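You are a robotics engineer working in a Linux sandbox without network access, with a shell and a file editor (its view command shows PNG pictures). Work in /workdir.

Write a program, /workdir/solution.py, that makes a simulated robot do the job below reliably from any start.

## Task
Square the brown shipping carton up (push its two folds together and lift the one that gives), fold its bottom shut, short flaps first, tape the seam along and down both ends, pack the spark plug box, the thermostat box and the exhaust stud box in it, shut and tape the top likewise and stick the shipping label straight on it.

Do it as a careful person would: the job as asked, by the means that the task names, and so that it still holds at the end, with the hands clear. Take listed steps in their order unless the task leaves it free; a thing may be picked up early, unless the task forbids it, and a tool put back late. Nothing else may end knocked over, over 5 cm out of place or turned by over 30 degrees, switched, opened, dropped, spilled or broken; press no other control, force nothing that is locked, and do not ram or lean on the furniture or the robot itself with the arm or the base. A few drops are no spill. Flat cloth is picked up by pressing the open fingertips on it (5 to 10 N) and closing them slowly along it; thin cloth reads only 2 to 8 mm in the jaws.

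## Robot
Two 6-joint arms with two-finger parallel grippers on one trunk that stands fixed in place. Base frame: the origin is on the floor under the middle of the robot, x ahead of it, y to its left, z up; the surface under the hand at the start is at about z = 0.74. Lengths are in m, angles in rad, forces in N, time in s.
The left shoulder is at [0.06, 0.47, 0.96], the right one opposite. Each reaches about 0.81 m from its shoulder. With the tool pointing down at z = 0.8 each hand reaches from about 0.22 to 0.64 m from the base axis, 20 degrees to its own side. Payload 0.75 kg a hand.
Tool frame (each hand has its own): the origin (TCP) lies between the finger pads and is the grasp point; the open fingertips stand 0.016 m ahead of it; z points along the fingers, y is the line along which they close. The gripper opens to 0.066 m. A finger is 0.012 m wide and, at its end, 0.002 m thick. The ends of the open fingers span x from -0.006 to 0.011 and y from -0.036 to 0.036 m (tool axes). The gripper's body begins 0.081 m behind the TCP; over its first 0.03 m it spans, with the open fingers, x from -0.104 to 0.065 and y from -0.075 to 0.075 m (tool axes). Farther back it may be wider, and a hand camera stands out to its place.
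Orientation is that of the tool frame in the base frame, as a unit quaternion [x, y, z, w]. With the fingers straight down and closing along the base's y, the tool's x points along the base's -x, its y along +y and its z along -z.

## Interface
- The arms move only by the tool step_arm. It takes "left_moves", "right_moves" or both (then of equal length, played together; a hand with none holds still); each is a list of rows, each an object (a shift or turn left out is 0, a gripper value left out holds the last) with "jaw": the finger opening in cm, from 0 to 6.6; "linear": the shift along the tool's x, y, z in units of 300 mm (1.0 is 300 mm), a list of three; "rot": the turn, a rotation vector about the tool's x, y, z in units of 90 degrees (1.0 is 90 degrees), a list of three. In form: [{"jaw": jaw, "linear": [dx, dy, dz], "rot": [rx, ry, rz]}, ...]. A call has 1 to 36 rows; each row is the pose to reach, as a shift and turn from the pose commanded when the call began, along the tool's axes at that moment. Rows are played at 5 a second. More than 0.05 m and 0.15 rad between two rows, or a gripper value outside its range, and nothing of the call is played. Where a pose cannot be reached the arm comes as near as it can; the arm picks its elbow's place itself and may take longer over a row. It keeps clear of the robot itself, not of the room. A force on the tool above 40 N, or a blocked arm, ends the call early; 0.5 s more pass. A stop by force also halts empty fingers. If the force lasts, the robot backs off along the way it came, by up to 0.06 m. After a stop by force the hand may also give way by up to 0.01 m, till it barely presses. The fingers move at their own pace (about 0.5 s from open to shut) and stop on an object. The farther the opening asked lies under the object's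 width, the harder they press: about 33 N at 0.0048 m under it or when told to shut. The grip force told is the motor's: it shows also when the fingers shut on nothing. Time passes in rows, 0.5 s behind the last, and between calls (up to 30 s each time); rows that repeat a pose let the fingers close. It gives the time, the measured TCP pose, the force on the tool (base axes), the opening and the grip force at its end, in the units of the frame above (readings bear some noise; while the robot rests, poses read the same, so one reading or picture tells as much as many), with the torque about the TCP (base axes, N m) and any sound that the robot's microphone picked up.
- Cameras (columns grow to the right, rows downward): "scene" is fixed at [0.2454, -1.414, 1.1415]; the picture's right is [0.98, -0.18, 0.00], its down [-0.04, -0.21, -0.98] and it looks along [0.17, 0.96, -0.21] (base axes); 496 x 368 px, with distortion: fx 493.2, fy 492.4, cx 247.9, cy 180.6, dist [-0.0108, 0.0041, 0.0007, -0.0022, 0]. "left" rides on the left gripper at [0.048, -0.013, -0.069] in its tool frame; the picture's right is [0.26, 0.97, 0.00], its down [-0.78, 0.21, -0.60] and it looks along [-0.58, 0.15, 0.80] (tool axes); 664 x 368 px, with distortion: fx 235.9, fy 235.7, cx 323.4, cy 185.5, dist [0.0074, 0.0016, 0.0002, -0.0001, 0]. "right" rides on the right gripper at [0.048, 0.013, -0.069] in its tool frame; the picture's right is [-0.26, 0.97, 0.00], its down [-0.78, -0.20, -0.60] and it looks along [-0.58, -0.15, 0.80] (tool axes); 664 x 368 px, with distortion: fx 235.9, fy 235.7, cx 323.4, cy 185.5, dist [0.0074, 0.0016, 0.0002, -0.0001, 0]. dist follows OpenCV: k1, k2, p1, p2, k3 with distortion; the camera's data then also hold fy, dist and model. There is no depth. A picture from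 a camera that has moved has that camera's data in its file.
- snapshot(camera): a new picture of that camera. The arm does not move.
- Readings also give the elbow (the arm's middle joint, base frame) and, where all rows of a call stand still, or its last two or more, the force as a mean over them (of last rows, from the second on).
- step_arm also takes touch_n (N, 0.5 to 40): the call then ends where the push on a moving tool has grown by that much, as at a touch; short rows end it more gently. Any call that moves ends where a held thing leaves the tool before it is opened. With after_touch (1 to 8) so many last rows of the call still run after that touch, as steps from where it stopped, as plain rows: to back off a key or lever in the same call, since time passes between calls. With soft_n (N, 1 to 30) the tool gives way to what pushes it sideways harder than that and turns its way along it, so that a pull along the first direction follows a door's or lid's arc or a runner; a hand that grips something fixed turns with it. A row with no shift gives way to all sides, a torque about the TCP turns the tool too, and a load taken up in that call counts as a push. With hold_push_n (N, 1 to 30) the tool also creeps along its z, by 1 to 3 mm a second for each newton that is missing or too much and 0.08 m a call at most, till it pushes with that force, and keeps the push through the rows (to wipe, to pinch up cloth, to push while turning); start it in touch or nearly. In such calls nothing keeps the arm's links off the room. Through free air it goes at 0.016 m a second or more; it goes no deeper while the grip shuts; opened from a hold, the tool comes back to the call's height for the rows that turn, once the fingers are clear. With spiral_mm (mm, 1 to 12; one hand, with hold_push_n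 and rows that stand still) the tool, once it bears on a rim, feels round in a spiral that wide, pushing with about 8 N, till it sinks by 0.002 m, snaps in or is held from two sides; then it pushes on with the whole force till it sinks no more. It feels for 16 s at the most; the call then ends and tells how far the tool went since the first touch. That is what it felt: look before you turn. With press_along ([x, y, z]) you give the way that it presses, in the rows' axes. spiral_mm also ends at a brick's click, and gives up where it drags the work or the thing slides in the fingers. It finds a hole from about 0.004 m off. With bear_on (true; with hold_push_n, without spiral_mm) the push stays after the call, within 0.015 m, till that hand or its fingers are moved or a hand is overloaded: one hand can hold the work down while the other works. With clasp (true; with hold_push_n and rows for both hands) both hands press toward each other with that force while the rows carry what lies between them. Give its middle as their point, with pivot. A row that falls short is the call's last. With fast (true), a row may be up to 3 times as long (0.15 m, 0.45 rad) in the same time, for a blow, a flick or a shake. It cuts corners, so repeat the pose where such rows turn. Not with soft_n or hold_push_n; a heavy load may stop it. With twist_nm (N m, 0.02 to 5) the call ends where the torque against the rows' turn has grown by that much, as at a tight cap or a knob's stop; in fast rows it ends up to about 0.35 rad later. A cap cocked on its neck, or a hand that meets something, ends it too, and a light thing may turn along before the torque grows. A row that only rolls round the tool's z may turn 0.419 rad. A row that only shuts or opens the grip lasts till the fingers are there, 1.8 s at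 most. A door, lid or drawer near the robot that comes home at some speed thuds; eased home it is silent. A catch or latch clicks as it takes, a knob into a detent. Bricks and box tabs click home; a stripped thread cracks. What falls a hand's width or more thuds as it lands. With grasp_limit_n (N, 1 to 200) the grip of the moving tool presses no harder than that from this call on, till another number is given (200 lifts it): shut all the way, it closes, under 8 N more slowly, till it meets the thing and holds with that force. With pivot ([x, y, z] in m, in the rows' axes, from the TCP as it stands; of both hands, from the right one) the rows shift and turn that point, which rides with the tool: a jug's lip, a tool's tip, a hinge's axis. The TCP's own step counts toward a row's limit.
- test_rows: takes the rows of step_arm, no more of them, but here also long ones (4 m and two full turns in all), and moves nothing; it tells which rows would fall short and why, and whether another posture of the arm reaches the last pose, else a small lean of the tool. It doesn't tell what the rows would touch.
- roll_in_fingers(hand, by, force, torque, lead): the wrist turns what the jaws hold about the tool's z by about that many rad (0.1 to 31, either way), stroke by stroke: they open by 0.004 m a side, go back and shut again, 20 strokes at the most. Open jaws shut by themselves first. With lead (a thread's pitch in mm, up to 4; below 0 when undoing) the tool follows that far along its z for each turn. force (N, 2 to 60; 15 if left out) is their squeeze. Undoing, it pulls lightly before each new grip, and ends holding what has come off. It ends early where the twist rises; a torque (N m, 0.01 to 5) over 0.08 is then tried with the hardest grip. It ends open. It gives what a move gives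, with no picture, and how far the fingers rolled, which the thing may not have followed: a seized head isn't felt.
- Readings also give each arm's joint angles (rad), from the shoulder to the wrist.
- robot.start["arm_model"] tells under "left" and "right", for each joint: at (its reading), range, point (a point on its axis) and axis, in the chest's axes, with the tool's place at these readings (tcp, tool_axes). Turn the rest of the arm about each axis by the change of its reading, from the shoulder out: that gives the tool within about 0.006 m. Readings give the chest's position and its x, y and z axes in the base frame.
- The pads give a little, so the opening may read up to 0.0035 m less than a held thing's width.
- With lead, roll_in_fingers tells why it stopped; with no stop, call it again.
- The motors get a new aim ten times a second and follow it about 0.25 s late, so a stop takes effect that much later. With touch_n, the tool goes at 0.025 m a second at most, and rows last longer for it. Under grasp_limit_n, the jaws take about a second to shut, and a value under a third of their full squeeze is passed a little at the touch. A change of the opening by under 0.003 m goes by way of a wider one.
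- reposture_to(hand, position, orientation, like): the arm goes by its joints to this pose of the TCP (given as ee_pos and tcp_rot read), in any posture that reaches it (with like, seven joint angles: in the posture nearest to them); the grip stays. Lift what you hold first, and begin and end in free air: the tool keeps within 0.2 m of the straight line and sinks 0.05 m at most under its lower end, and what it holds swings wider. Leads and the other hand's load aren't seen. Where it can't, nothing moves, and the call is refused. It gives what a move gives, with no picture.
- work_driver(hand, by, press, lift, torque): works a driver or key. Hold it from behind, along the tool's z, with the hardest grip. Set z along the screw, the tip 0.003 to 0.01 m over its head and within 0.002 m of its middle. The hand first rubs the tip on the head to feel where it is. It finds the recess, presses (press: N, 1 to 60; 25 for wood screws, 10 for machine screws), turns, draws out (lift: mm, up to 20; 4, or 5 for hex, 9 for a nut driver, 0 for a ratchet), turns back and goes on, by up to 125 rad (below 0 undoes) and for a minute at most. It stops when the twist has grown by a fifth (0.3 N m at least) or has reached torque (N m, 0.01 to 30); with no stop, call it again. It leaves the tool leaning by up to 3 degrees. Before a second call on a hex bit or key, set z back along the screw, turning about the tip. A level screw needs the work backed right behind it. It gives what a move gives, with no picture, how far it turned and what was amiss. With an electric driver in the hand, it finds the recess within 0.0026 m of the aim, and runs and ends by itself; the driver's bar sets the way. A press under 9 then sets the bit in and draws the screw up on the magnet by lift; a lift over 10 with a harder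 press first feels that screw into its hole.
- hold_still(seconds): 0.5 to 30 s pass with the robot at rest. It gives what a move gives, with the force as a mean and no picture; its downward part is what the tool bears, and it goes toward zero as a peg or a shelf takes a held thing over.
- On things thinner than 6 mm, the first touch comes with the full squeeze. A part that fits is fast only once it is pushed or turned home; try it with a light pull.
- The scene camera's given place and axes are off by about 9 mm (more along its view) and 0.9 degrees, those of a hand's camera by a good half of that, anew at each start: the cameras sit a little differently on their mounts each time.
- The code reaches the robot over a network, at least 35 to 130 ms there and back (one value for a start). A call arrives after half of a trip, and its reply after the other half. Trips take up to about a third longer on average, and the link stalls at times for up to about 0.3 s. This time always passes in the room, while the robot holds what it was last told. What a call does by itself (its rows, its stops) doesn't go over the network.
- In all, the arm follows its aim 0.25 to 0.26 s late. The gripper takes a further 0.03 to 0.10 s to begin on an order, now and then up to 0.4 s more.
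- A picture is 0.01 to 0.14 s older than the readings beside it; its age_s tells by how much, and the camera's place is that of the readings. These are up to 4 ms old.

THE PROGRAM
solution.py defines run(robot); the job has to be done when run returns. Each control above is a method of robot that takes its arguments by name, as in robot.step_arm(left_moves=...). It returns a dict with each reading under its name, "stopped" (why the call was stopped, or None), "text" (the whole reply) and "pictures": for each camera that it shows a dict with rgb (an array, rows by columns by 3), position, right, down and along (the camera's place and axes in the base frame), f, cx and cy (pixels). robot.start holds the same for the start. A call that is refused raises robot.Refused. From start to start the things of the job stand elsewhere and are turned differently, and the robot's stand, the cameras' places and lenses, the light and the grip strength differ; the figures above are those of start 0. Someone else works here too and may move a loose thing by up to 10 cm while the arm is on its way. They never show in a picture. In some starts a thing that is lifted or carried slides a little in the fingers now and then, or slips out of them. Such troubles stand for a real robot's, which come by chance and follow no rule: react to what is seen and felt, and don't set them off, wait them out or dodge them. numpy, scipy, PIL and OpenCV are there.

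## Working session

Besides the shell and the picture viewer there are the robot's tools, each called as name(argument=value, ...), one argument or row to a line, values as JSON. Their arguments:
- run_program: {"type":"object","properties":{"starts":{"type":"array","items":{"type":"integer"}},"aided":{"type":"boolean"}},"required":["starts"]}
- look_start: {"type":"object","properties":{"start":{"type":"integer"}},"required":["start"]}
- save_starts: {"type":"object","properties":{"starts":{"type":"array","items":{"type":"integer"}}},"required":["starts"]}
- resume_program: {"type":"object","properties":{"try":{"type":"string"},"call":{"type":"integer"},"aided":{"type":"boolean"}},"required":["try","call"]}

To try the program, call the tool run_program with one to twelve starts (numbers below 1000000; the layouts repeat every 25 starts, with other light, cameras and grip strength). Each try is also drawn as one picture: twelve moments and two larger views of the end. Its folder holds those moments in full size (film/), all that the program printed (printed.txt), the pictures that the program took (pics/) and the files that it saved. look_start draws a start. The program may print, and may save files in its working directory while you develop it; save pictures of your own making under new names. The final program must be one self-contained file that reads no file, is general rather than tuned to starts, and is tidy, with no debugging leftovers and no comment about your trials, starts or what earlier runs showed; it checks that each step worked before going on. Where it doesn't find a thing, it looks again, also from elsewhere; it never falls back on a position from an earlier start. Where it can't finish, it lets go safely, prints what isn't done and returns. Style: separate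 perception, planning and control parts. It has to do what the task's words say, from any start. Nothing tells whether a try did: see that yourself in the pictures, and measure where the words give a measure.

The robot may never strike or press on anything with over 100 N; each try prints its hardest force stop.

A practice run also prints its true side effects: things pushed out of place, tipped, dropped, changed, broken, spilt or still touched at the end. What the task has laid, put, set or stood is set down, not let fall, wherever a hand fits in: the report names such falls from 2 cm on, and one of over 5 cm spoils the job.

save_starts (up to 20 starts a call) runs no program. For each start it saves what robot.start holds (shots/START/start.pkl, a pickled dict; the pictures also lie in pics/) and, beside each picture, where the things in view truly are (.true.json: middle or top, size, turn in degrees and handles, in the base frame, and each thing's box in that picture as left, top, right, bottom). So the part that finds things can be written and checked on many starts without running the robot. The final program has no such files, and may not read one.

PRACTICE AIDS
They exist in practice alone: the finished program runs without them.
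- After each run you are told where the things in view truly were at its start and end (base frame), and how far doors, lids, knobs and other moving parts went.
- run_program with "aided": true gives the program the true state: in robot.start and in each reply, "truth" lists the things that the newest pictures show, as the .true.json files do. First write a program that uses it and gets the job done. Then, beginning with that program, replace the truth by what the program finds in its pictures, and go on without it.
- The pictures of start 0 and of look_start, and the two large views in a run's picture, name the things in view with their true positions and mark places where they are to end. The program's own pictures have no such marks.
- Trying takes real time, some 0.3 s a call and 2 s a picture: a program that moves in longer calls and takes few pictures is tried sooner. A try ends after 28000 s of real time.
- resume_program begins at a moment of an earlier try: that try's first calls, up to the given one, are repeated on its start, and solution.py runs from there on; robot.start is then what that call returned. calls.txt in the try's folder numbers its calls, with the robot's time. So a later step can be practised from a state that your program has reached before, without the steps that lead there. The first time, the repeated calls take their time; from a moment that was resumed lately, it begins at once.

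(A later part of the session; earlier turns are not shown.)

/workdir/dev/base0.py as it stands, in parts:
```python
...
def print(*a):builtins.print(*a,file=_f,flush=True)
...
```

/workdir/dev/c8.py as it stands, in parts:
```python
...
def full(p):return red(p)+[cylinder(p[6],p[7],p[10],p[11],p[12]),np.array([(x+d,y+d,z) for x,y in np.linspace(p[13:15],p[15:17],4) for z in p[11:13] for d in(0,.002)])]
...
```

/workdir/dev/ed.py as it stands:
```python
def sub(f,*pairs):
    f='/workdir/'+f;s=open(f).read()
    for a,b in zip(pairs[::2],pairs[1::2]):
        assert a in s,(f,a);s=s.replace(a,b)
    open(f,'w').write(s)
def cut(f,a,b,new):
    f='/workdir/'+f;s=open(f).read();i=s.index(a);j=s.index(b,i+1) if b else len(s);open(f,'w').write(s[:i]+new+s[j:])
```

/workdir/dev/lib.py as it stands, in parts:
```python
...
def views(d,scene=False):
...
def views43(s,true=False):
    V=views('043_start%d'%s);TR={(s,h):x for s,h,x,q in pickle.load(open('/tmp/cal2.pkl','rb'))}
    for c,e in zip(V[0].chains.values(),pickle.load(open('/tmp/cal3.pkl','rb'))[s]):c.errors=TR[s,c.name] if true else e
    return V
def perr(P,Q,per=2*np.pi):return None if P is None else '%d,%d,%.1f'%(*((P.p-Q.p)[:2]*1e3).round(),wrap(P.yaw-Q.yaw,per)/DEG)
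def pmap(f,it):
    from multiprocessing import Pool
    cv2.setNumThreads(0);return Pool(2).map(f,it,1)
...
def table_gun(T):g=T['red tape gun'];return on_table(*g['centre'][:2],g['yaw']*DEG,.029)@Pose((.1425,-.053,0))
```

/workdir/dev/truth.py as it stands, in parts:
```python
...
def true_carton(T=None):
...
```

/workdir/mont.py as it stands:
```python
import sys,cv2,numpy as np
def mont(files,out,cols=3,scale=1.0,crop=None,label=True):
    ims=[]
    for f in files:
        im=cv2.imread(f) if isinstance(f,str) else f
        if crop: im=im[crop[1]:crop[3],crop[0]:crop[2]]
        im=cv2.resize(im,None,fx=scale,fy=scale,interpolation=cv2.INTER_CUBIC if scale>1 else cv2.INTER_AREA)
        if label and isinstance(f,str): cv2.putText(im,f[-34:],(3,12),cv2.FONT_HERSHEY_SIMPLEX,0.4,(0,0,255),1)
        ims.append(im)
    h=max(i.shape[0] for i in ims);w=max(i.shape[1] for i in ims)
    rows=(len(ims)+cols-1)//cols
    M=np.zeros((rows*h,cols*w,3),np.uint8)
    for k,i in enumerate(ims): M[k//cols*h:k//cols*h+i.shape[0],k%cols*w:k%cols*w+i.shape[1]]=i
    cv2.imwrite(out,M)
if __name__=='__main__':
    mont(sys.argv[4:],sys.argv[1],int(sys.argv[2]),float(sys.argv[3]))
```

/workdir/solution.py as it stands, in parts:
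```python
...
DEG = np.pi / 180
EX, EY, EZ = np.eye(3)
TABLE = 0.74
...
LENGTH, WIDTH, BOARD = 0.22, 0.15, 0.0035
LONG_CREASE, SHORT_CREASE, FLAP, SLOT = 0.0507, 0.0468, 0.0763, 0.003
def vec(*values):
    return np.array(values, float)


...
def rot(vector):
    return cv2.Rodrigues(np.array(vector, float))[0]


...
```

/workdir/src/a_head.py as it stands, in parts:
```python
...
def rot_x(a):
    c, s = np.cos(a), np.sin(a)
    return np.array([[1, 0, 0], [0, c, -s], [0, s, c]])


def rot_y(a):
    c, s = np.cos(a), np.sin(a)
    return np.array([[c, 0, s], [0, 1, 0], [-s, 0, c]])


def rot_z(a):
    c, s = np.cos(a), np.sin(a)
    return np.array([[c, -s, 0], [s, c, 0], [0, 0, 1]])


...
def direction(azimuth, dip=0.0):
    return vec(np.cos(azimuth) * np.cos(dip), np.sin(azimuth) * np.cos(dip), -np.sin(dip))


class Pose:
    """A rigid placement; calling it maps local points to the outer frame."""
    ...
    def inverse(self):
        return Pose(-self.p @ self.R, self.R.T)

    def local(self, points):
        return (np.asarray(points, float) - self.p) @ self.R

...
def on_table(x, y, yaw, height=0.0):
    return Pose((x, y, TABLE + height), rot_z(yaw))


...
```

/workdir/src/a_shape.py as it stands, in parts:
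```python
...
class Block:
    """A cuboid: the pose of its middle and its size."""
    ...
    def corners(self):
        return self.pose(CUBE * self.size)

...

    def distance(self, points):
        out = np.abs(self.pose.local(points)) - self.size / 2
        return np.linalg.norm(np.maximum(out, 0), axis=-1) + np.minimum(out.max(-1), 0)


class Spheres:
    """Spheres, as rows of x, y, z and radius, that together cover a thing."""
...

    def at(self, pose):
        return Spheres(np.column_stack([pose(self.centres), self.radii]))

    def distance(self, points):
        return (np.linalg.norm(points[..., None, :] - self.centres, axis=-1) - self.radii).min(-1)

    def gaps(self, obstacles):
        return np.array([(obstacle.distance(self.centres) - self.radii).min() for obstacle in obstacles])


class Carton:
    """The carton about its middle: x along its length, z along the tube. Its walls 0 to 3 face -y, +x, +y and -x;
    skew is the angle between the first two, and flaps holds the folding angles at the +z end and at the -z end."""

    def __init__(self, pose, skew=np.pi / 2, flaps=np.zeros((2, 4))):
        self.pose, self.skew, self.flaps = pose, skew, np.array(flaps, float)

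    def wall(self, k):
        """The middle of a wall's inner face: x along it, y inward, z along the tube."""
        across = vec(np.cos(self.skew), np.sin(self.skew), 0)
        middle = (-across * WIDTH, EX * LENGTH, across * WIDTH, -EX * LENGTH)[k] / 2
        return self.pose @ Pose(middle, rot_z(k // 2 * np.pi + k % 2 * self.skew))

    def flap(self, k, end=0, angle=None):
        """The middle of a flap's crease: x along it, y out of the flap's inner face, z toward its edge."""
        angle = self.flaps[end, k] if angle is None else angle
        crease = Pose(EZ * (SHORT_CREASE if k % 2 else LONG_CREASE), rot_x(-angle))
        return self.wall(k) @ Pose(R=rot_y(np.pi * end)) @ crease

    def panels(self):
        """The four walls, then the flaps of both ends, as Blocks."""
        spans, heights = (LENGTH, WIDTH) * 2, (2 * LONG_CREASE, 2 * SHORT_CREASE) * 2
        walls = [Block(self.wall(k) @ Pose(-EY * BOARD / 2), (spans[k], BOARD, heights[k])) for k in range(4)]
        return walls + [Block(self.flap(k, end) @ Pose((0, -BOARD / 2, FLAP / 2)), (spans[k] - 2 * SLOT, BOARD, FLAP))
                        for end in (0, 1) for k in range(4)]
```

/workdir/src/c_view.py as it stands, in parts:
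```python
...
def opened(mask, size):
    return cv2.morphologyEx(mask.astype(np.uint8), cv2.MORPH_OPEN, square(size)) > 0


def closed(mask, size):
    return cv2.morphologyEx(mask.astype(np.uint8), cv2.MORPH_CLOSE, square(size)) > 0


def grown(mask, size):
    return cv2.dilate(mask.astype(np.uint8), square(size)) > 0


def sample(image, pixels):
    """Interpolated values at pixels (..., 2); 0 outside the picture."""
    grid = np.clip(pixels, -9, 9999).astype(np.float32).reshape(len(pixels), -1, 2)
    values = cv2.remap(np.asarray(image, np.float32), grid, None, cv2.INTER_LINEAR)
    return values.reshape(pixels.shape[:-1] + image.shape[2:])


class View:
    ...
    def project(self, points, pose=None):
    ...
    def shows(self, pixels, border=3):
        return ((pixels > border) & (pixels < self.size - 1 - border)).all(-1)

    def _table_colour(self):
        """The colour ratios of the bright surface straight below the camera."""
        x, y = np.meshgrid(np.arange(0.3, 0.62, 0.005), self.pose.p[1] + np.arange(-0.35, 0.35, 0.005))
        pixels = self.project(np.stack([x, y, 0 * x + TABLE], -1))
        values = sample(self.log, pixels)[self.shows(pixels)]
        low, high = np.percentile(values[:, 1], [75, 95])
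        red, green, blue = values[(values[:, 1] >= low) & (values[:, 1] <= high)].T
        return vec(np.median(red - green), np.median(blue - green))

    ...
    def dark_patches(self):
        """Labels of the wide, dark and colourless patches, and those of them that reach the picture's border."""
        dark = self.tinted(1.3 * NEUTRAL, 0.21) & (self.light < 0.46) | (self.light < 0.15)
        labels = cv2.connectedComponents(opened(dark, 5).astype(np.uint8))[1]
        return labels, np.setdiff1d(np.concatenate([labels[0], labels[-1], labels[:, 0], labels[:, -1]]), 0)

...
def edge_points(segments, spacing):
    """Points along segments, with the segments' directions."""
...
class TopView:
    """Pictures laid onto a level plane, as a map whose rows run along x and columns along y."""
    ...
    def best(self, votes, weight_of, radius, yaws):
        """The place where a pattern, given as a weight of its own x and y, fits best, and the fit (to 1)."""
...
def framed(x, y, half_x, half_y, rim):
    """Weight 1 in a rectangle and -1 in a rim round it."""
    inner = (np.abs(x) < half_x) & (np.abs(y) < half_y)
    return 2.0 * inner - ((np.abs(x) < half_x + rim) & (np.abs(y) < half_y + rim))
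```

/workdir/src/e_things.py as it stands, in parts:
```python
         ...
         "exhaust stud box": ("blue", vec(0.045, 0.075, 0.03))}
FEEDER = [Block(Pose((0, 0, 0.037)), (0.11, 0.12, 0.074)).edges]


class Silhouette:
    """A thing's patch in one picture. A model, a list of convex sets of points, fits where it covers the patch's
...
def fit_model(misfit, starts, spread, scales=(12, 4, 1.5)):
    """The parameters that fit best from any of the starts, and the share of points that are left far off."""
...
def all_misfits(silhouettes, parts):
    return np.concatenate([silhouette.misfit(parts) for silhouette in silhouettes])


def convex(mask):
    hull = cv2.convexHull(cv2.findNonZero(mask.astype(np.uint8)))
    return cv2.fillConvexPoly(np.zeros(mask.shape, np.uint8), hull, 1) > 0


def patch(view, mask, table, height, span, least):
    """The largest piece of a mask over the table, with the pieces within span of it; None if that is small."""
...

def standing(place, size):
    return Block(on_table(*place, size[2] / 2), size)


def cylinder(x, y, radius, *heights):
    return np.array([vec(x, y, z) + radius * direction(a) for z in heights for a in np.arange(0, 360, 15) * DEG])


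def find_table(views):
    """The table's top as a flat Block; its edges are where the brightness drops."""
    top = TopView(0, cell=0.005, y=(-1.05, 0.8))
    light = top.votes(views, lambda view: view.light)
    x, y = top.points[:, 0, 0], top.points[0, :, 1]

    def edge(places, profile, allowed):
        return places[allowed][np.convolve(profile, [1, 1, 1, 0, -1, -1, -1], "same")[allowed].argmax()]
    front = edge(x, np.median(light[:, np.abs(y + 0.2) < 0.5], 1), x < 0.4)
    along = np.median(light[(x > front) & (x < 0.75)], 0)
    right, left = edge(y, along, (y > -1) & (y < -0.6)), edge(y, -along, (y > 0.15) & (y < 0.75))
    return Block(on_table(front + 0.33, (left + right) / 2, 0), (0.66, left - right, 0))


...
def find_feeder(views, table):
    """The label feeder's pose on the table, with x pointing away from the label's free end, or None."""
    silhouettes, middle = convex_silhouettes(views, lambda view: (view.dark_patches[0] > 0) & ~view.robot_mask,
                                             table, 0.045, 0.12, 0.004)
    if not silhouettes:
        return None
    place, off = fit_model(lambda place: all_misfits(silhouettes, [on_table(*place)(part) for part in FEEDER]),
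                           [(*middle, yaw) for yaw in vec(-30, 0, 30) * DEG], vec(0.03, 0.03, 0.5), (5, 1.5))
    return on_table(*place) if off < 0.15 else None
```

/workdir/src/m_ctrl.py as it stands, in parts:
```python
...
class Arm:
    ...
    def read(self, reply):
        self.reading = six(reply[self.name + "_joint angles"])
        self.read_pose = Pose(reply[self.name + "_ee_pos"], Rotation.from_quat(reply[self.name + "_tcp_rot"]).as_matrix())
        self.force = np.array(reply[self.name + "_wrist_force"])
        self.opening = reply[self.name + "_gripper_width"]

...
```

View /workdir/v/a.png

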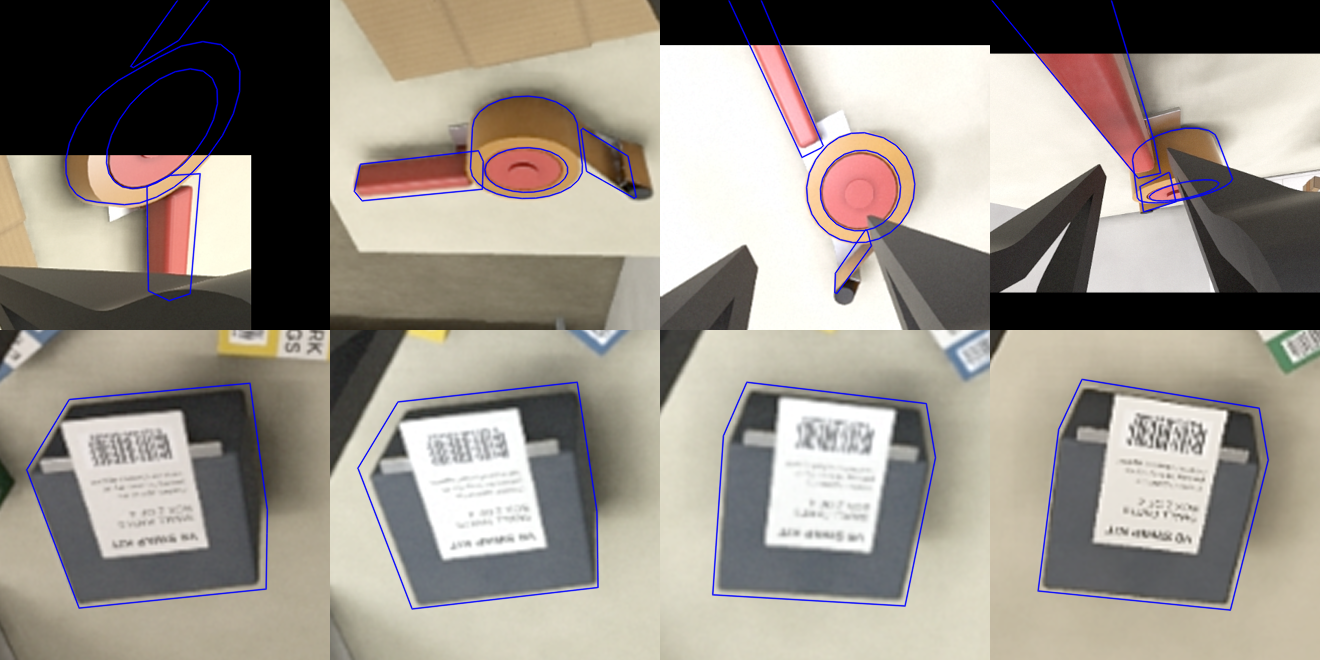

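```bash
cd /workdir && for r in 022 026 028 029; do grep -v "!!\|cpu" runs/${r}_start14/out.txt | cut -c1-150 | head -11; done; grep -v "!!\|cpu" runs/042_start14/out.txt | cut -c1-130 | sed -n '5,48p'; python3 -c "
exec(open('dev/lib.py').read());print(LC.low/DEG,LC.high/DEG)"
```

```text
[52 94s] land [27.2 6 155.9] [-29 7 160] [3 6 9] [5 -10 5] wall 95.9 [-74 1 5] -70.0
[53 96s] press [24.6 6.6 160.5] [-31 7 159] [-1 6 17] [6 -17 12] wall 97.0 [-74 1 5] -70.0
[55 99s] left off [23.7 7 158.9] [-32 7 158] [-2 7 16] [5 -11 12] wall 95.7 [-73 2 2] -71.0
[56 100s] 110.0 [-19.7 5.9 156.1] [-75 7 148] [-3 6 14] [5 -14 8] wall 112.7 [-73 2 2] -71.0
[57 102s] 130.0 [-42.4 5.1 130 ] [-98 6 121] [-1 5 7] [6 -11 4] wall 132.0 [-52 1 2] -71.0
[58 104s] 110.0 [6.1 4.7 159.3] [-49 6 149] [2 5 6] [-11 19 -1] wall 111.1 [-49 0 2] -71.0
[59 106s] 90.0 [58.2 3.9 161 ] [2 4 159] [2 4 4] [-7 19 0] wall 82.2 [-49 0 2] -71.0
[60 108s] 70.0 [108.8 3.7 153.2] [53 4 151] [1 4 3] [-5 20 -2] wall 72.0 [-49 0 2] -71.0
[61 110s] up [111.5 1.7 212.8] [56 3 210] [4 2 3] [-0 -1 -8] wall 72.0 [-49 0 2] -71.0
[63 116s]  [0.39, -0.127, 0.742] -71.0 0 lbf=0 fbf=0 bbf=0 rbf=-0 ltf=0 btf=0 rtf=-0 lw=72 bw=108 rw=72
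[63 116s] CHECKPOINT over5
[67 125s] near [0.397 -0.149 0.815] rv [77 -55 -55] skew 72 [[0, 0, 0, 0], [0, 0, 0, 0]] l [-0 1 -6] [4 -1 -4] r [-0 1 -1] [8 1 -16]
[69 126s] pinched [0.397 -0.147 0.815] rv [76 -55 -56] skew 70 [[0, 0, -9, 0], [1, 0, 0, 0]] l [0 1 -6] [3 -0 -3] r [-0 1 0] [6 2 -6]
[69 126s] 0.0027
[70 130s] turn [0.389 -0.1 0.892] rv [39 -30 -75] skew 71 [[0, 0, 0, 0], [1, 0, 0, 0]] l [0 1 -5] [3 -1 -2] r [3 -3 -1] [-13 -6 -2]
[72 133s] turn [0.374 -0.043 0.872] rv [-0 -2 -86] skew 72 [[0, 0, 0, 0], [1, 0, 0, 0]] l [1 1 -5] [4 -1 -1] r [4 -5 -0] [-16 -9 -2]
[74 134s] down [0.373 -0.042 0.868] rv [-1 -0 -86] skew 72 [[0, 0, 1, 0], [1, 0, 0, 0]] l [1 1 -5] [4 -1 -1] r [4 -5 6] [5 -0 10]
[76 138s] free [0.372 -0.043 0.866] rv [0 -0 -86] skew 72 [[0, 0, 1, 0], [1, 0, 0, 0]] l [0 1 -4] [3 -1 -2] r [4 -6 0] [-1 2 -9]
[78 139s] CHECKPOINT stand2
[86 152s]    left over [-1 1 -2] [-2 -1 -1]
[86 152s] 90 [0.374 -0.042 0.866] rv [-0 -0 -89] skew 87 [[-2, 90, -2, 90], [2, 0, -1, 0]] l [-1 -4 7] [-4 -0 1] r [0 1 5] [-1 1 -5]
[89 156s]    left over [0 1 -2] [1 -1 0]
[123 204s] -0.176 -0.023 70
[129 213s] shut fresh c [-141 54 1] h [-236 38 1] 9.0 0 w 0.0218 F [9.2 -1.6 -1.6] dq [2 2 1 -4 4 10]
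[132 217s] up fresh c [-139 55 -5] h [-231 38 9] 9.0 10 w 0.0218 F [1.4 1.3 -17.4] dq [-12 13 10 -20 -8 6]
[133 224s] later fresh c [-137 54 -3] h [-229 37 11] 9.0 10 w 0.0218 F [1.4 1.3 -17.4] dq [-12 13 10 -20 -8 6]
[135 229s] back fresh c [-142 54 2] h [-236 38 2] 9.0 0 w 0.0398 F [-5.2 0.5 5.2] dq [-5 4 5 41 3 -39]
[138 233s] -0.172 -0.023 63
[144 243s] shut fresh c [-145 56 -1] h [-238 39 -1] 9.0 0 w 0.0218 F [4.1 1.2 4.2] dq [-4 -3 -1 -23 1 23]
[147 249s] up fresh c [-143 55 -2] h [-236 38 -1] 9.0 0 w 0.0218 F [1.3 1.9 -17.2] dq [-11 13 12 34 -10 -46]
[148 256s] later fresh c [-141 54 1] h [-234 37 1] 9.0 0 w 0.0218 F [1.3 1.9 -17.2] dq [-11 13 12 34 -10 -46]
[150 263s] back fresh c [-145 53 -0] h [-238 33 -1] 10.0 0 w 0.0398 F [-7.9 2 9.6] dq [-4 -3 -1 -25 -5 29]
[153 268s] -0.184 -0.025 85
[111 190s] shifted [0.384 -0.101 0.866] rv [-0 0 -61] skew 87 [[0, 90, -1, 92], [0, 0, 1, 0]] l [0 1 -7] [8 -2 1] r [2 -2 -1] [-1 0 -9]
[112 192s] CHECKPOINT shift1
[118 201s] 15 [0.385 -0.1 0.866] rv [-0 0 -61] skew 87 [[9, 90, 7, 92], [0, 0, 1, 0]] l [11 7 -2] [23 -15 1] r [-3 -1 -2] [-12 -12 -1]
[120 202s] 45 [0.386 -0.1 0.866] rv [0 -0 -61] skew 87 [[38, 90, 28, 92], [0, 0, 2, 0]] l [18 10 9] [22 -11 2] r [-4 -1 -2] [-15 -15 -1]
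[121 204s] 70 [0.388 -0.098 0.866] rv [-0 -0 -61] skew 87 [[61, 90, 56, 92], [-1, 0, 3, 0]] l [13 5 12] [12 -6 6] r [-3 -0 0] [-13 -15 3]
[122 206s] 100 [0.391 -0.096 0.866] rv [-0 0 -61] skew 87 [[90, 90, 86, 92], [-2, 0, 5, 0]] l [7 1 11] [3 0 10] r [-0 2 8] [-2 1 14]
[124 208s] 20 [0.387 -0.099 0.866] rv [-0 0 -61] skew 87 [[46, 89, 44, 90], [0, 0, 2, 0]] l [-1 -0 -1] [-16 15 -2] r [-0 1 -2] [10 14 0]
[126 213s] CHECKPOINT long2
[134 225s] shut fresh c [-142 55 0] h [-236 40 -0] 9.0 0 w 0.0218 F [7.3 -1.3 -0.7] dq [7 -1 -2 10 7 2]
[135 227s] up fresh c [-141 56 -1] h [-236 39 -0] 9.0 2 w 0.0218 F [-0.3 -2.1 -11.3] dq [-6 24 2 17 7 -22]
[136 228s] Traceback (most recent call last):
[420 654s] near K [1 -0 -0] true [157 10 -54] lean [16 3] Fr [-4 2 -10]
[421 655s] CHECKPOINT gunpick
[432 669s]    left over [1 0 1]
[432 669s] held K [0 -0 -0] true [156 15 -48] lean [16 4] Fr [-1 7 -7]
[435 673s] ready K [0 -0 -0] true [132 0 -65] lean [16 0] Fr [-2 2 -7]
[436 675s] (0.1, -0.056, 13) K [-2 1 -0] true [123 -4 -57] lean [16 0] Fr [7 3 -11]
[437 681s] (0.1, -0.003, 13) K [-2 1 -0] true [119 -2 1] lean [17 1] Fr [6 2 -10]
[438 682s] (0.105, 0.012, 15) K [-2 1 -0] true [108 -2 11] lean [15 1] Fr [2 3 -14]
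[439 683s] (0.1, 0.018, 15) K [-2 1 -0] true [106 -3 17] lean [16 1] Fr [1 3 -14]
[440 685s] (0.09, 0.014, 15) K [-2 1 -0] true [95 -7 10] lean [16 -0] Fr [2 1 3]
[441 687s] (0.085, -0.005, 15) K [-2 1 -0] true [91 -0 8] lean [16 1] Fr [-1 1 15]
[442 691s] (0.01, -0.006, 15) K [-2 1 -0] true [22 0 8] lean [17 0] Fr [9 -10 7]
[451 703s]    left over [1 -1 4]
[451 703s] side K [-3 1 -0] true [20 0 8] lean [17 -0] Fr [5 -5 5]
[453 706s] (-0.04, -0.006, 28) K [-3 1 -0] true [-26 2 9] lean [31 -0] Fr [11 -8 4]
[454 708s] (-0.09, -0.006, 50) K [-3 1 -0] true [-77 -4 9] lean [55 -1] Fr [16 -9 2]
[456 710s] CHECKPOINT tapeA
[457 712s] (-0.115, -0.006, 57) K [-3 1 -0] true [-103 -5 8] lean [62 -2] Fr [19 -10 2]
[458 714s] (-0.126, 0, 60) K [-3 1 -0] true [-127 -7 -8] lean [59 -2] Fr [23 -11 -3]
[459 716s] (-0.116, -0.006, 63) K [-3 1 -0] true [-126 -7 -19] lean [60 -1] Fr [-8 3 1]
[460 718s] (-0.106, -0.012, 65) K [-2 1 -0] true [-126 -10 -34] lean [58 -1] Fr [-10 1 1]
[461 719s] (-0.106, -0.024, 66) K [-2 1 -0] true [-127 -10 -45] lean [59 -2] Fr [11 -9 0]
[462 720s] (-0.106, -0.036, 66) K [-2 1 -0] true [-127 -10 -58] lean [59 -2] Fr [-9 1 2]
[464 722s] (-0.106, -0.048, 66) K [-2 1 -1] true [-125 -10 -69] lean [59 -2] Fr [-7 1 1]
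[466 723s] CHECKPOINT tapeB
[467 726s] (-0.106, -0.05, 58) K [-2 1 -1] true [-127 -4 -54] lean [51 -1] Fr [-22 10 -11]
[468 728s] (-0.106, -0.052, 50) K [-2 1 -1] true [-128 -6 -56] lean [43 -1] Fr [-23 13 -10]
[469 731s] (-0.106, -0.055, 42) K [-2 1 -1] true [-131 -4 -56] lean [35 -1] Fr [-20 9 -8]
[470 734s] (-0.16, -0.06, 42) K [-2 1 -1] true [-175 -5 -74] lean [36 -2] Fr [20 -10 -2]
[470 734s] CHECKPOINT tapeC
[475 754s] over r tip [0.382 -0.508 0.791] err [-1.4 -1.3 -0.5] F [0.4 0.7 3.8] w 0.0218
[476 761s] down r tip [0.387 -0.509 0.75 ] err [3.5 -2.2 2.8] F [-5.7 0.4 7.9] w 0.0218
[482 769s] {'name': 'red tape gun', 'centre': [0.414, -0.484, 0.769], 'size': [0.307, 0.125, 0.058], 'yaw': 10.0, 'tilt': 0, 'foot
[486 774s] CHECKPOINT ends
[486 774s] {'name': 'shipping label', 'centre': [0.55, 0.197, 0.815], 'size': [0.064, 0.1, 0.0], 'yaw': -88.0, 'tilt': 0, 'foot_to
[496 784s] 0.0004
[498 784s] {'name': 'shipping label', 'centre': [0.55, 0.197, 0.818], 'size': [0.064, 0.1, 0.0], 'yaw': -88.0, 'tilt': 0, 'foot_to
[504 794s] CHECKPOINT label1
[514 806s] hover [11 -4 37] 0.4451893731344825 32 [0.858, 0.908] [100 1 82] [-16.1 -5.7 -1.6] [-0 0.0002 -0.0002]
[516 808s] touch [9 -4 20] -0.5548106268655175 27 [0.844, 0.888] [101 1 83] [-14 -4.7 -1.1] [-0 0.0002 -0.0002]
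[518 811s] low [2 -7 5] -0.5548106268655175 0 [0.844, 0.857] [101 2 83] [-11.2 -4.8 -1.5] [-0.001 0.0012 -0.0002]
[522 814s] pressed [2 -7 5] -0.5548106268655175 0 [0.844, 0.857] [34 1 3] [4.6 0.9 10.5] [-0.001 0.0012 -0.0002]
[524 816s] wiped [2 -7 5] -0.5548106268655175 0 [0.844, 0.857] [11 1 3] [15 7.6 -3.4] [-0.001 0.0012 -0.0002]
[526 818s] open [2 -6 3] -0.5548106268655175 0 [0.844, 0.853] [11 1 4] [13.2 6.8 -2.9] [-0.0013 0.0014 -0.0002]
[-167.5518  -96.5514    9.4486 -167.5518  -97.5518 -167.5518] [167.5518  62.5515 170.5518 167.5518 118.5513 167.5518]
```

```bash
cd /workdir && grep "!!" runs/042_start14/out.txt | cut -c1-110 | head; python3 - <<'E'
exec(open('dev/ed.py').read())
sub('src/e_things.py','''FEEDER = [Block(Pose((0, 0, 0.037)), (0.11, 0.12, 0.074)).edges]
''','''# The feeder's frame lies under its middle, with x pointing away from the label's free end.
FEEDER = Block(Pose((0.004, 0, 0.036)), (0.11, 0.12, 0.072))
LABEL = Block(Pose((-0.033, 0, 0.075)), (0.1, 0.064, 0.0002))
# The tape gun's frame lies in its roller, with x from the handle to the roller and z along the roll's axle.
GUN_HEIGHT = 0.029
GUN_RED = [Block(Pose((-0.2265, 0.0345, 0)), (0.133, 0.021, 0.033)).edges, cylinder(-0.1045, 0.0625, 0.038, 0.025)]
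GUN_TAPE = [cylinder(-0.1045, 0.0625, 0.0525, -0.024, 0.024),
            Block(Pose((-0.03, 0.026, 0), rot_z(-55 * DEG)), (0.075, 0.001, 0.048)).edges]
GUN = Spheres([(0, 0, z, 0.015) for z in (-0.015, 0.015)], [(-0.03, 0.012, z, 0.022) for z in (-0.01, 0.01)],
              np.insert(cylinder(-0.1045, 0.0625, 0.026, 0)[::4], 3, 0.034, axis=1),
              [(x, 0.035, 0, 0.021) for x in np.arange(-0.28, -0.15, 0.028)])
''','[on_table(*place)(part) for part in FEEDER]','[on_table(*place)(FEEDER.edges)]',
'''"""The label feeder's pose on the table, with x pointing away from the label's free end, or None."""''','''"""The label feeder's pose, or None."""''')
cut('src/e_things.py','def standing','def find_table','')
sub('src/a_shape.py','''class Carton:''','''def standing(place, size):
    return Block(on_table(*place, size[2] / 2), size)


def cylinder(x, y, radius, *heights):
    return np.array([vec(x, y, z) + radius * direction(a) for z in heights for a in np.arange(0, 360, 15) * DEG])


class Carton:''','''    def distance(self, points):
        out =''','''    def at(self, pose):
        return Block(pose @ self.pose, self.size)

    def hides(self, eye, points):
        """Whether it stands between the eye and each of the points."""
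        start = self.pose.local(eye)
        run = self.pose.local(points) - start + 1e-12
        near, far = np.sort([(-self.size / 2 - start) / run, (self.size / 2 - start) / run], axis=0)
        return np.maximum(near.max(-1), 0) < np.minimum(far.min(-1), 0.97)

    def distance(self, points):
        out =''','''                        for end in (0, 1) for k in range(4)]
''','''                        for end in (0, 1) for k in range(4)]

    def moved(self, pose):
        return Carton(pose, self.skew, self.flaps)

    def folded(self, short, long):
        return Carton(self.pose, self.skew, [(long, short) * 2, self.flaps[1]])

    def resting(self, gap=0.0):
        """Lowered or raised until it rests on the table."""
        return self.moved(self.pose + (TABLE + gap - min(panel.corners[:, 2].min() for panel in self.panels())) * EZ)

    def turned_over(self):
        """The same carton, described with its ends swapped."""
        return Carton(self.pose @ Pose(R=rot_x(np.pi)), np.pi - self.skew, self.flaps[::-1, [2, 1, 0, 3]])

    @property
    def top(self):
        return self.pose @ Pose((LONG_CREASE + BOARD) * EZ)

''')
open('src/e_things.py','a').write('''

def find_leaflet(views):
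    """The sloping leaflet at the back of the table as a Block, found by its white lower margin."""
    top = TopView(0.005, cell=0.006, x=(0.45, 0.86), y=(-0.9, 0.5))
    place, fit = top.best(top.votes(views, lambda view: view.white_mask),
                          lambda x, y: framed(x - 0.03, y, 0.03, 0.21, 0.03) * (x < 0.03), 0.25, np.arange(-30, 31, 3) * DEG)
    slope = Block(Pose(R=rot_y(30 * DEG)) @ Pose((0.03, 0, 0.15)), (0.07, 0.44, 0.32))
    return slope.at(on_table(*place)) if fit > 0.3 else None


def gun_misfit(views, table):
    """A function that gives the misfit of a pose of the tape gun, and the middle of its red parts; or Nones."""
    pairs = []
    for view in views:
        red = patch(view, opened(view.mask("red"), 3), table, 0.045, 0.3, 0.001)
        if red is not None:
            labels = cv2.connectedComponents(closed(red | view.mask("tape"), 7).astype(np.uint8))[1]
            pairs.append([Silhouette(view, mask, view.pale_mask) for mask in (red, np.isin(labels, labels[red]))])
    if not pairs:
        return None, None

    def misfit(pose):
        red, tape = [pose(part) for part in GUN_RED], [pose(part) for part in GUN_TAPE]
        return np.concatenate([np.append(reds.misfit(red), whole.misfit(red + tape)) for reds, whole in pairs])
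    return misfit, pairs[0][0].middle(0.045)


def find_gun(views, table):
    """The pose of the tape gun where it lies on the table, or None."""
    misfit, middle = gun_misfit(views, table)
    if not misfit:
        return None

    def pose(place):
        return on_table(*place, GUN_HEIGHT) @ Pose((0.17, -0.045, 0))
    place, off = fit_model(lambda place: misfit(pose(place)), [(*middle[:2], yaw) for yaw in np.arange(-2, 4)],
                           vec(0.05, 0.05, 1))
    return pose(place) if off < 0.15 else None


def track_gun(views, expected):
    """The pose of the tape gun in the hand, or None. It may have slid and turned between the pads."""
    misfit, _ = gun_misfit(views, Block(Pose(), (9, 9, 9)))
    if not misfit:
        return None
    pads = Pose((-0.18, 0.035, 0))

    def pose(e):
        return expected @ pads @ Pose(e[:3], rot(e[3:])) @ pads.inverse()
    e, off = fit_model(lambda e: misfit(pose(e)), [np.zeros(6)], vec(0.01, 0.001, 0.003, 0.004, 0.05, 0.004))
    return pose(e) if off < 0.3 else None


def carton_silhouettes(views, guess, gun):
    silhouettes = []
    for view in views:
        mask = view.mask("card") | view.mask("tape")
        for part in GUN_TAPE if gun else ():
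            mask &= ~grown(view.covered(gun(part)), 9)
        labels = cv2.connectedComponents(opened(closed(mask, 5), 5).astype(np.uint8))[1]
        expected = view.covered(np.vstack([panel.edges for panel in guess.panels()]))
        overlap = np.bincount(labels[expected], minlength=2)[1:]
        if overlap.max() > 1500:
            mask = np.isin(labels, 1 + np.flatnonzero(overlap > 0.15 * overlap.max()))
            silhouettes.append(Silhouette(view, binary_fill_holes(mask), view.pale_mask))
    return silhouettes


def track_carton(views, guess, gun=None, looseness=1.0):
    """The carton with its place, skew and free flaps fitted to the pictures, or None if it is not like the guess."""
    silhouettes = carton_silhouettes(views, guess, gun)
    if not silhouettes:
        return None
    upright = guess.pose.R[2, 2] > 0.9
    free = (guess.flaps < 75 * DEG) & [[True], [not upright]]

    def carton(e):
        flaps = guess.flaps.copy()
        flaps[free] += e[4:]
        fitted = Carton(Pose(guess.pose.p + (*e[:2], 0), rot_z(e[2]) @ guess.pose.R), guess.skew + e[3], flaps)
        return fitted if upright else fitted.resting()
    spread = vec(0.01, 0.01, 0.05, 0.05 if (guess.flaps < 75 * DEG).all() else 0.01, *[0.05] * free.sum())
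    e, off = fit_model(lambda e: all_misfits(silhouettes, [panel.edges for panel in carton(e).panels()]),
                       [0 * spread], looseness * spread, (25, 10, 4, 1.5))
    return carton(e) if off < 0.25 else None


def flap_angle(views, carton, k):
    """The folding angle of an upper flap, by where its free edges show best."""
    angles, others = np.arange(0, 131, 2) * DEG, carton.panels()
    del others[4 + k]
    half = (WIDTH if k % 2 else LENGTH) / 2 - SLOT
    points, tangents = edge_points([[(-half, -BOARD, FLAP), (half, -BOARD, FLAP)]], 0.005)
    scores = np.zeros(len(angles))
    for view, (i, angle) in product(views, enumerate(angles)):
        flap = carton.flap(k, 0, angle)
        pixels, normals = view.normals(flap(points), tangents @ flap.R.T)
        seen = view.shows(pixels) & (sample(view.robot_mask, pixels) == 0)
        seen &= ~np.any([panel.hides(view.pose.p, flap(points)) for panel in others], 0)
        step = np.abs(sample(view.log, pixels + 2 * normals) - sample(view.log, pixels - 2 * normals)).max(1)
        scores[i] += np.minimum(step, 0.3) @ seen
    return angles[scores.argmax()]


def tape_shows(views, carton, points):
    """For points on the shut carton: 1 where tape is seen, -1 where bare card is, 0 where neither."""
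    body, votes = Block(carton.pose, (LENGTH, WIDTH, 2 * LONG_CREASE)), 0
    for view in views:
        shown = sample(1.0 * view.mask("tape") - view.mask("card"), view.project(points))
        votes = votes + shown * ~body.hides(view.pose.p, points)
    return np.sign(np.round(votes))


def measure_tape(views, carton):
    """The share of the seam that is taped on both sides, and how far down the tape runs at each end."""
    seam = [(x, y, 0) for x in np.arange(-0.1, 0.101, 0.005) for y in (-0.008, 0.008)]
    shown = tape_shows(views, carton, carton.top(seam))
    depths, tails = np.arange(0.006, 0.075, 0.002), []
    for x in (LENGTH / 2 + BOARD, -LENGTH / 2 - BOARD):
        run = np.cumsum(tape_shows(views, carton, carton.top([(x, 0, -depth) for depth in depths])))
        tails.append(depths[run.argmax()] if run.max() > 0 else 0.0)
    return (shown > 0).sum() / max(10, np.abs(shown).sum()), tails


def find_label(views, expected):
    """The pose of the label where it lies flat near the expected pose, or None."""
    silhouettes = []
    for view in views:
        ground = view.mask("card") | view.mask("tape") | (view.dark_patches[0] > 0) & ~view.robot_mask
        near = view.covered(Block(expected, LABEL.size + (0.03, 0.024, 0)).edges)
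        mask = opened(closed(view.white_mask & (view.light > 0.8), 5), 5) & near
        if mask.sum() > 0.2 * near.sum() > 100:
            silhouettes.append(Silhouette(view, convex(mask), ground))
    if not silhouettes:
        return None

    def pose(e):
        return expected @ Pose((*e[:2], 0), rot_z(e[2]))
    e, off = fit_model(lambda e: all_misfits(silhouettes, [Block(pose(e), LABEL.size).edges]), [np.zeros(3)],
                       vec(0.01, 0.01, 0.1), (4, 1.5))
    return pose(e) if off < 0.35 else None
''')
sub('src/c_view.py','''    def _table_colour''','''    def covered(self, points):
        """The mask of what a convex set of points covers."""
        mask, points = np.zeros(self.rgb.shape[:2], np.uint8), points[self.pose.local(points)[:, 2] > 0.01]
        if len(points):
            cv2.fillConvexPoly(mask, cv2.convexHull(np.round(self.project(points)).astype(np.int32)), 1)
        return mask > 0

    def _table_colour''')
E
cat > dev/c7.py <<'E'
exec(open('/workdir/dev/lib.py').read())
def job(s):
    V=views43(s,True);T=V[-1].T;t0=time.time();tb=find_table(V);l=find_leaflet(V)
    o='%d gun %s leaflet %s'%(s,perr(find_gun(V[-1:],tb),table_gun(T)),l and (l.pose((-.03,0,-.15)).round(3),round(l.pose.yaw/DEG)))
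    return o+' %.1fs'%(time.time()-t0)
print(*pmap(job,range(12)),sep='\n')
V={v.n:v for v in views('042')};tb=Block(on_table(.5,-.2,0),(.66,1.3,0));G=table_gun(V[404].T)
for k in([404],[408],[404,408]):print(k,perr(find_gun([V[i] for i in k],tb),G))
K=upright(true_carton(V[485].T));print(K.flaps/DEG,K.pose.p)
g=Carton(on_table(.38,-.15,-1.2,.0542),flaps=np.full((2,4),np.pi/2));t0=time.time();F=track_carton([V[484],V[485]],g);print(perr(F.pose,K.pose),time.time()-t0,measure_tape([V[484],V[485]],F))
for n in(490,534):
    t=V[n].T['shipping label'];P=Pose((*t['centre'][:2],t['foot_top_z'][0]+.001),rot_z((t['yaw']+90)*DEG));print(perr(find_label([V[n]],P+vec(.005,.005,0)),P))
E
python3 dev/c7.py
```

```text
[437 681s] !! heard rip, rip, rip
[442 691s] !! heard rip, rip
[453 706s] !! heard rip, rip
[454 708s] !! heard rip, rip
[457 712s] !! heard rip
[459 716s] !! heard rip
[460 718s] !! heard rip
[461 719s] !! heard rip
[462 720s] !! heard snap, rip
[464 722s] !! heard rip
0 gun -1,-1,-0.5 leaflet (array([ 0.672, -0.384,  0.74 ]), 9) 0.7s
1 gun 0,1,0.2 leaflet (array([0.858, 0.264, 0.74 ]), 0) 0.7s
2 gun 1,0,0.4 leaflet (array([ 0.672, -0.216,  0.74 ]), -9) 0.7s
3 gun -2,1,-0.0 leaflet (array([0.858, 0.15 , 0.74 ]), 0) 0.7s
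4 gun -2,0,-0.2 leaflet (array([ 0.66 , -0.252,  0.74 ]), 0) 0.7s
5 gun 0,1,0.6 leaflet (array([0.858, 0.252, 0.74 ]), 0) 0.7s
6 gun 3,7,1.3 leaflet (array([ 0.666, -0.426,  0.74 ]), -3) 0.7s
7 gun -1,1,0.1 leaflet (array([ 0.6  , -0.312,  0.74 ]), 0) 0.7s
8 gun -4,3,0.1 leaflet (array([0.858, 0.198, 0.74 ]), 0) 0.7s
9 gun 1,0,0.0 leaflet (array([ 0.702, -0.252,  0.74 ]), 9) 0.7s
10 gun 1,1,0.3 leaflet (array([0.858, 0.216, 0.74 ]), 0) 0.7s
11 gun -3,1,0.3 leaflet (array([0.858, 0.264, 0.74 ]), 0) 0.7s
[404] -3,-2,-1.0
[408] -12,-6,-1.0
[404, 408] -3,-3,-0.5
[[90.1 90.  90.3 90. ]
 [90.  89.7 90.  89.7]] [ 0.3602 -0.1683  0.792 ]
2,0,-0.3 0.3931691646575928 (np.float64(0.975609756097561), [np.float64(0.07400000000000001), np.float64(0.07400000000000001)])
8,2,-0.3
-2,2,0.6
```

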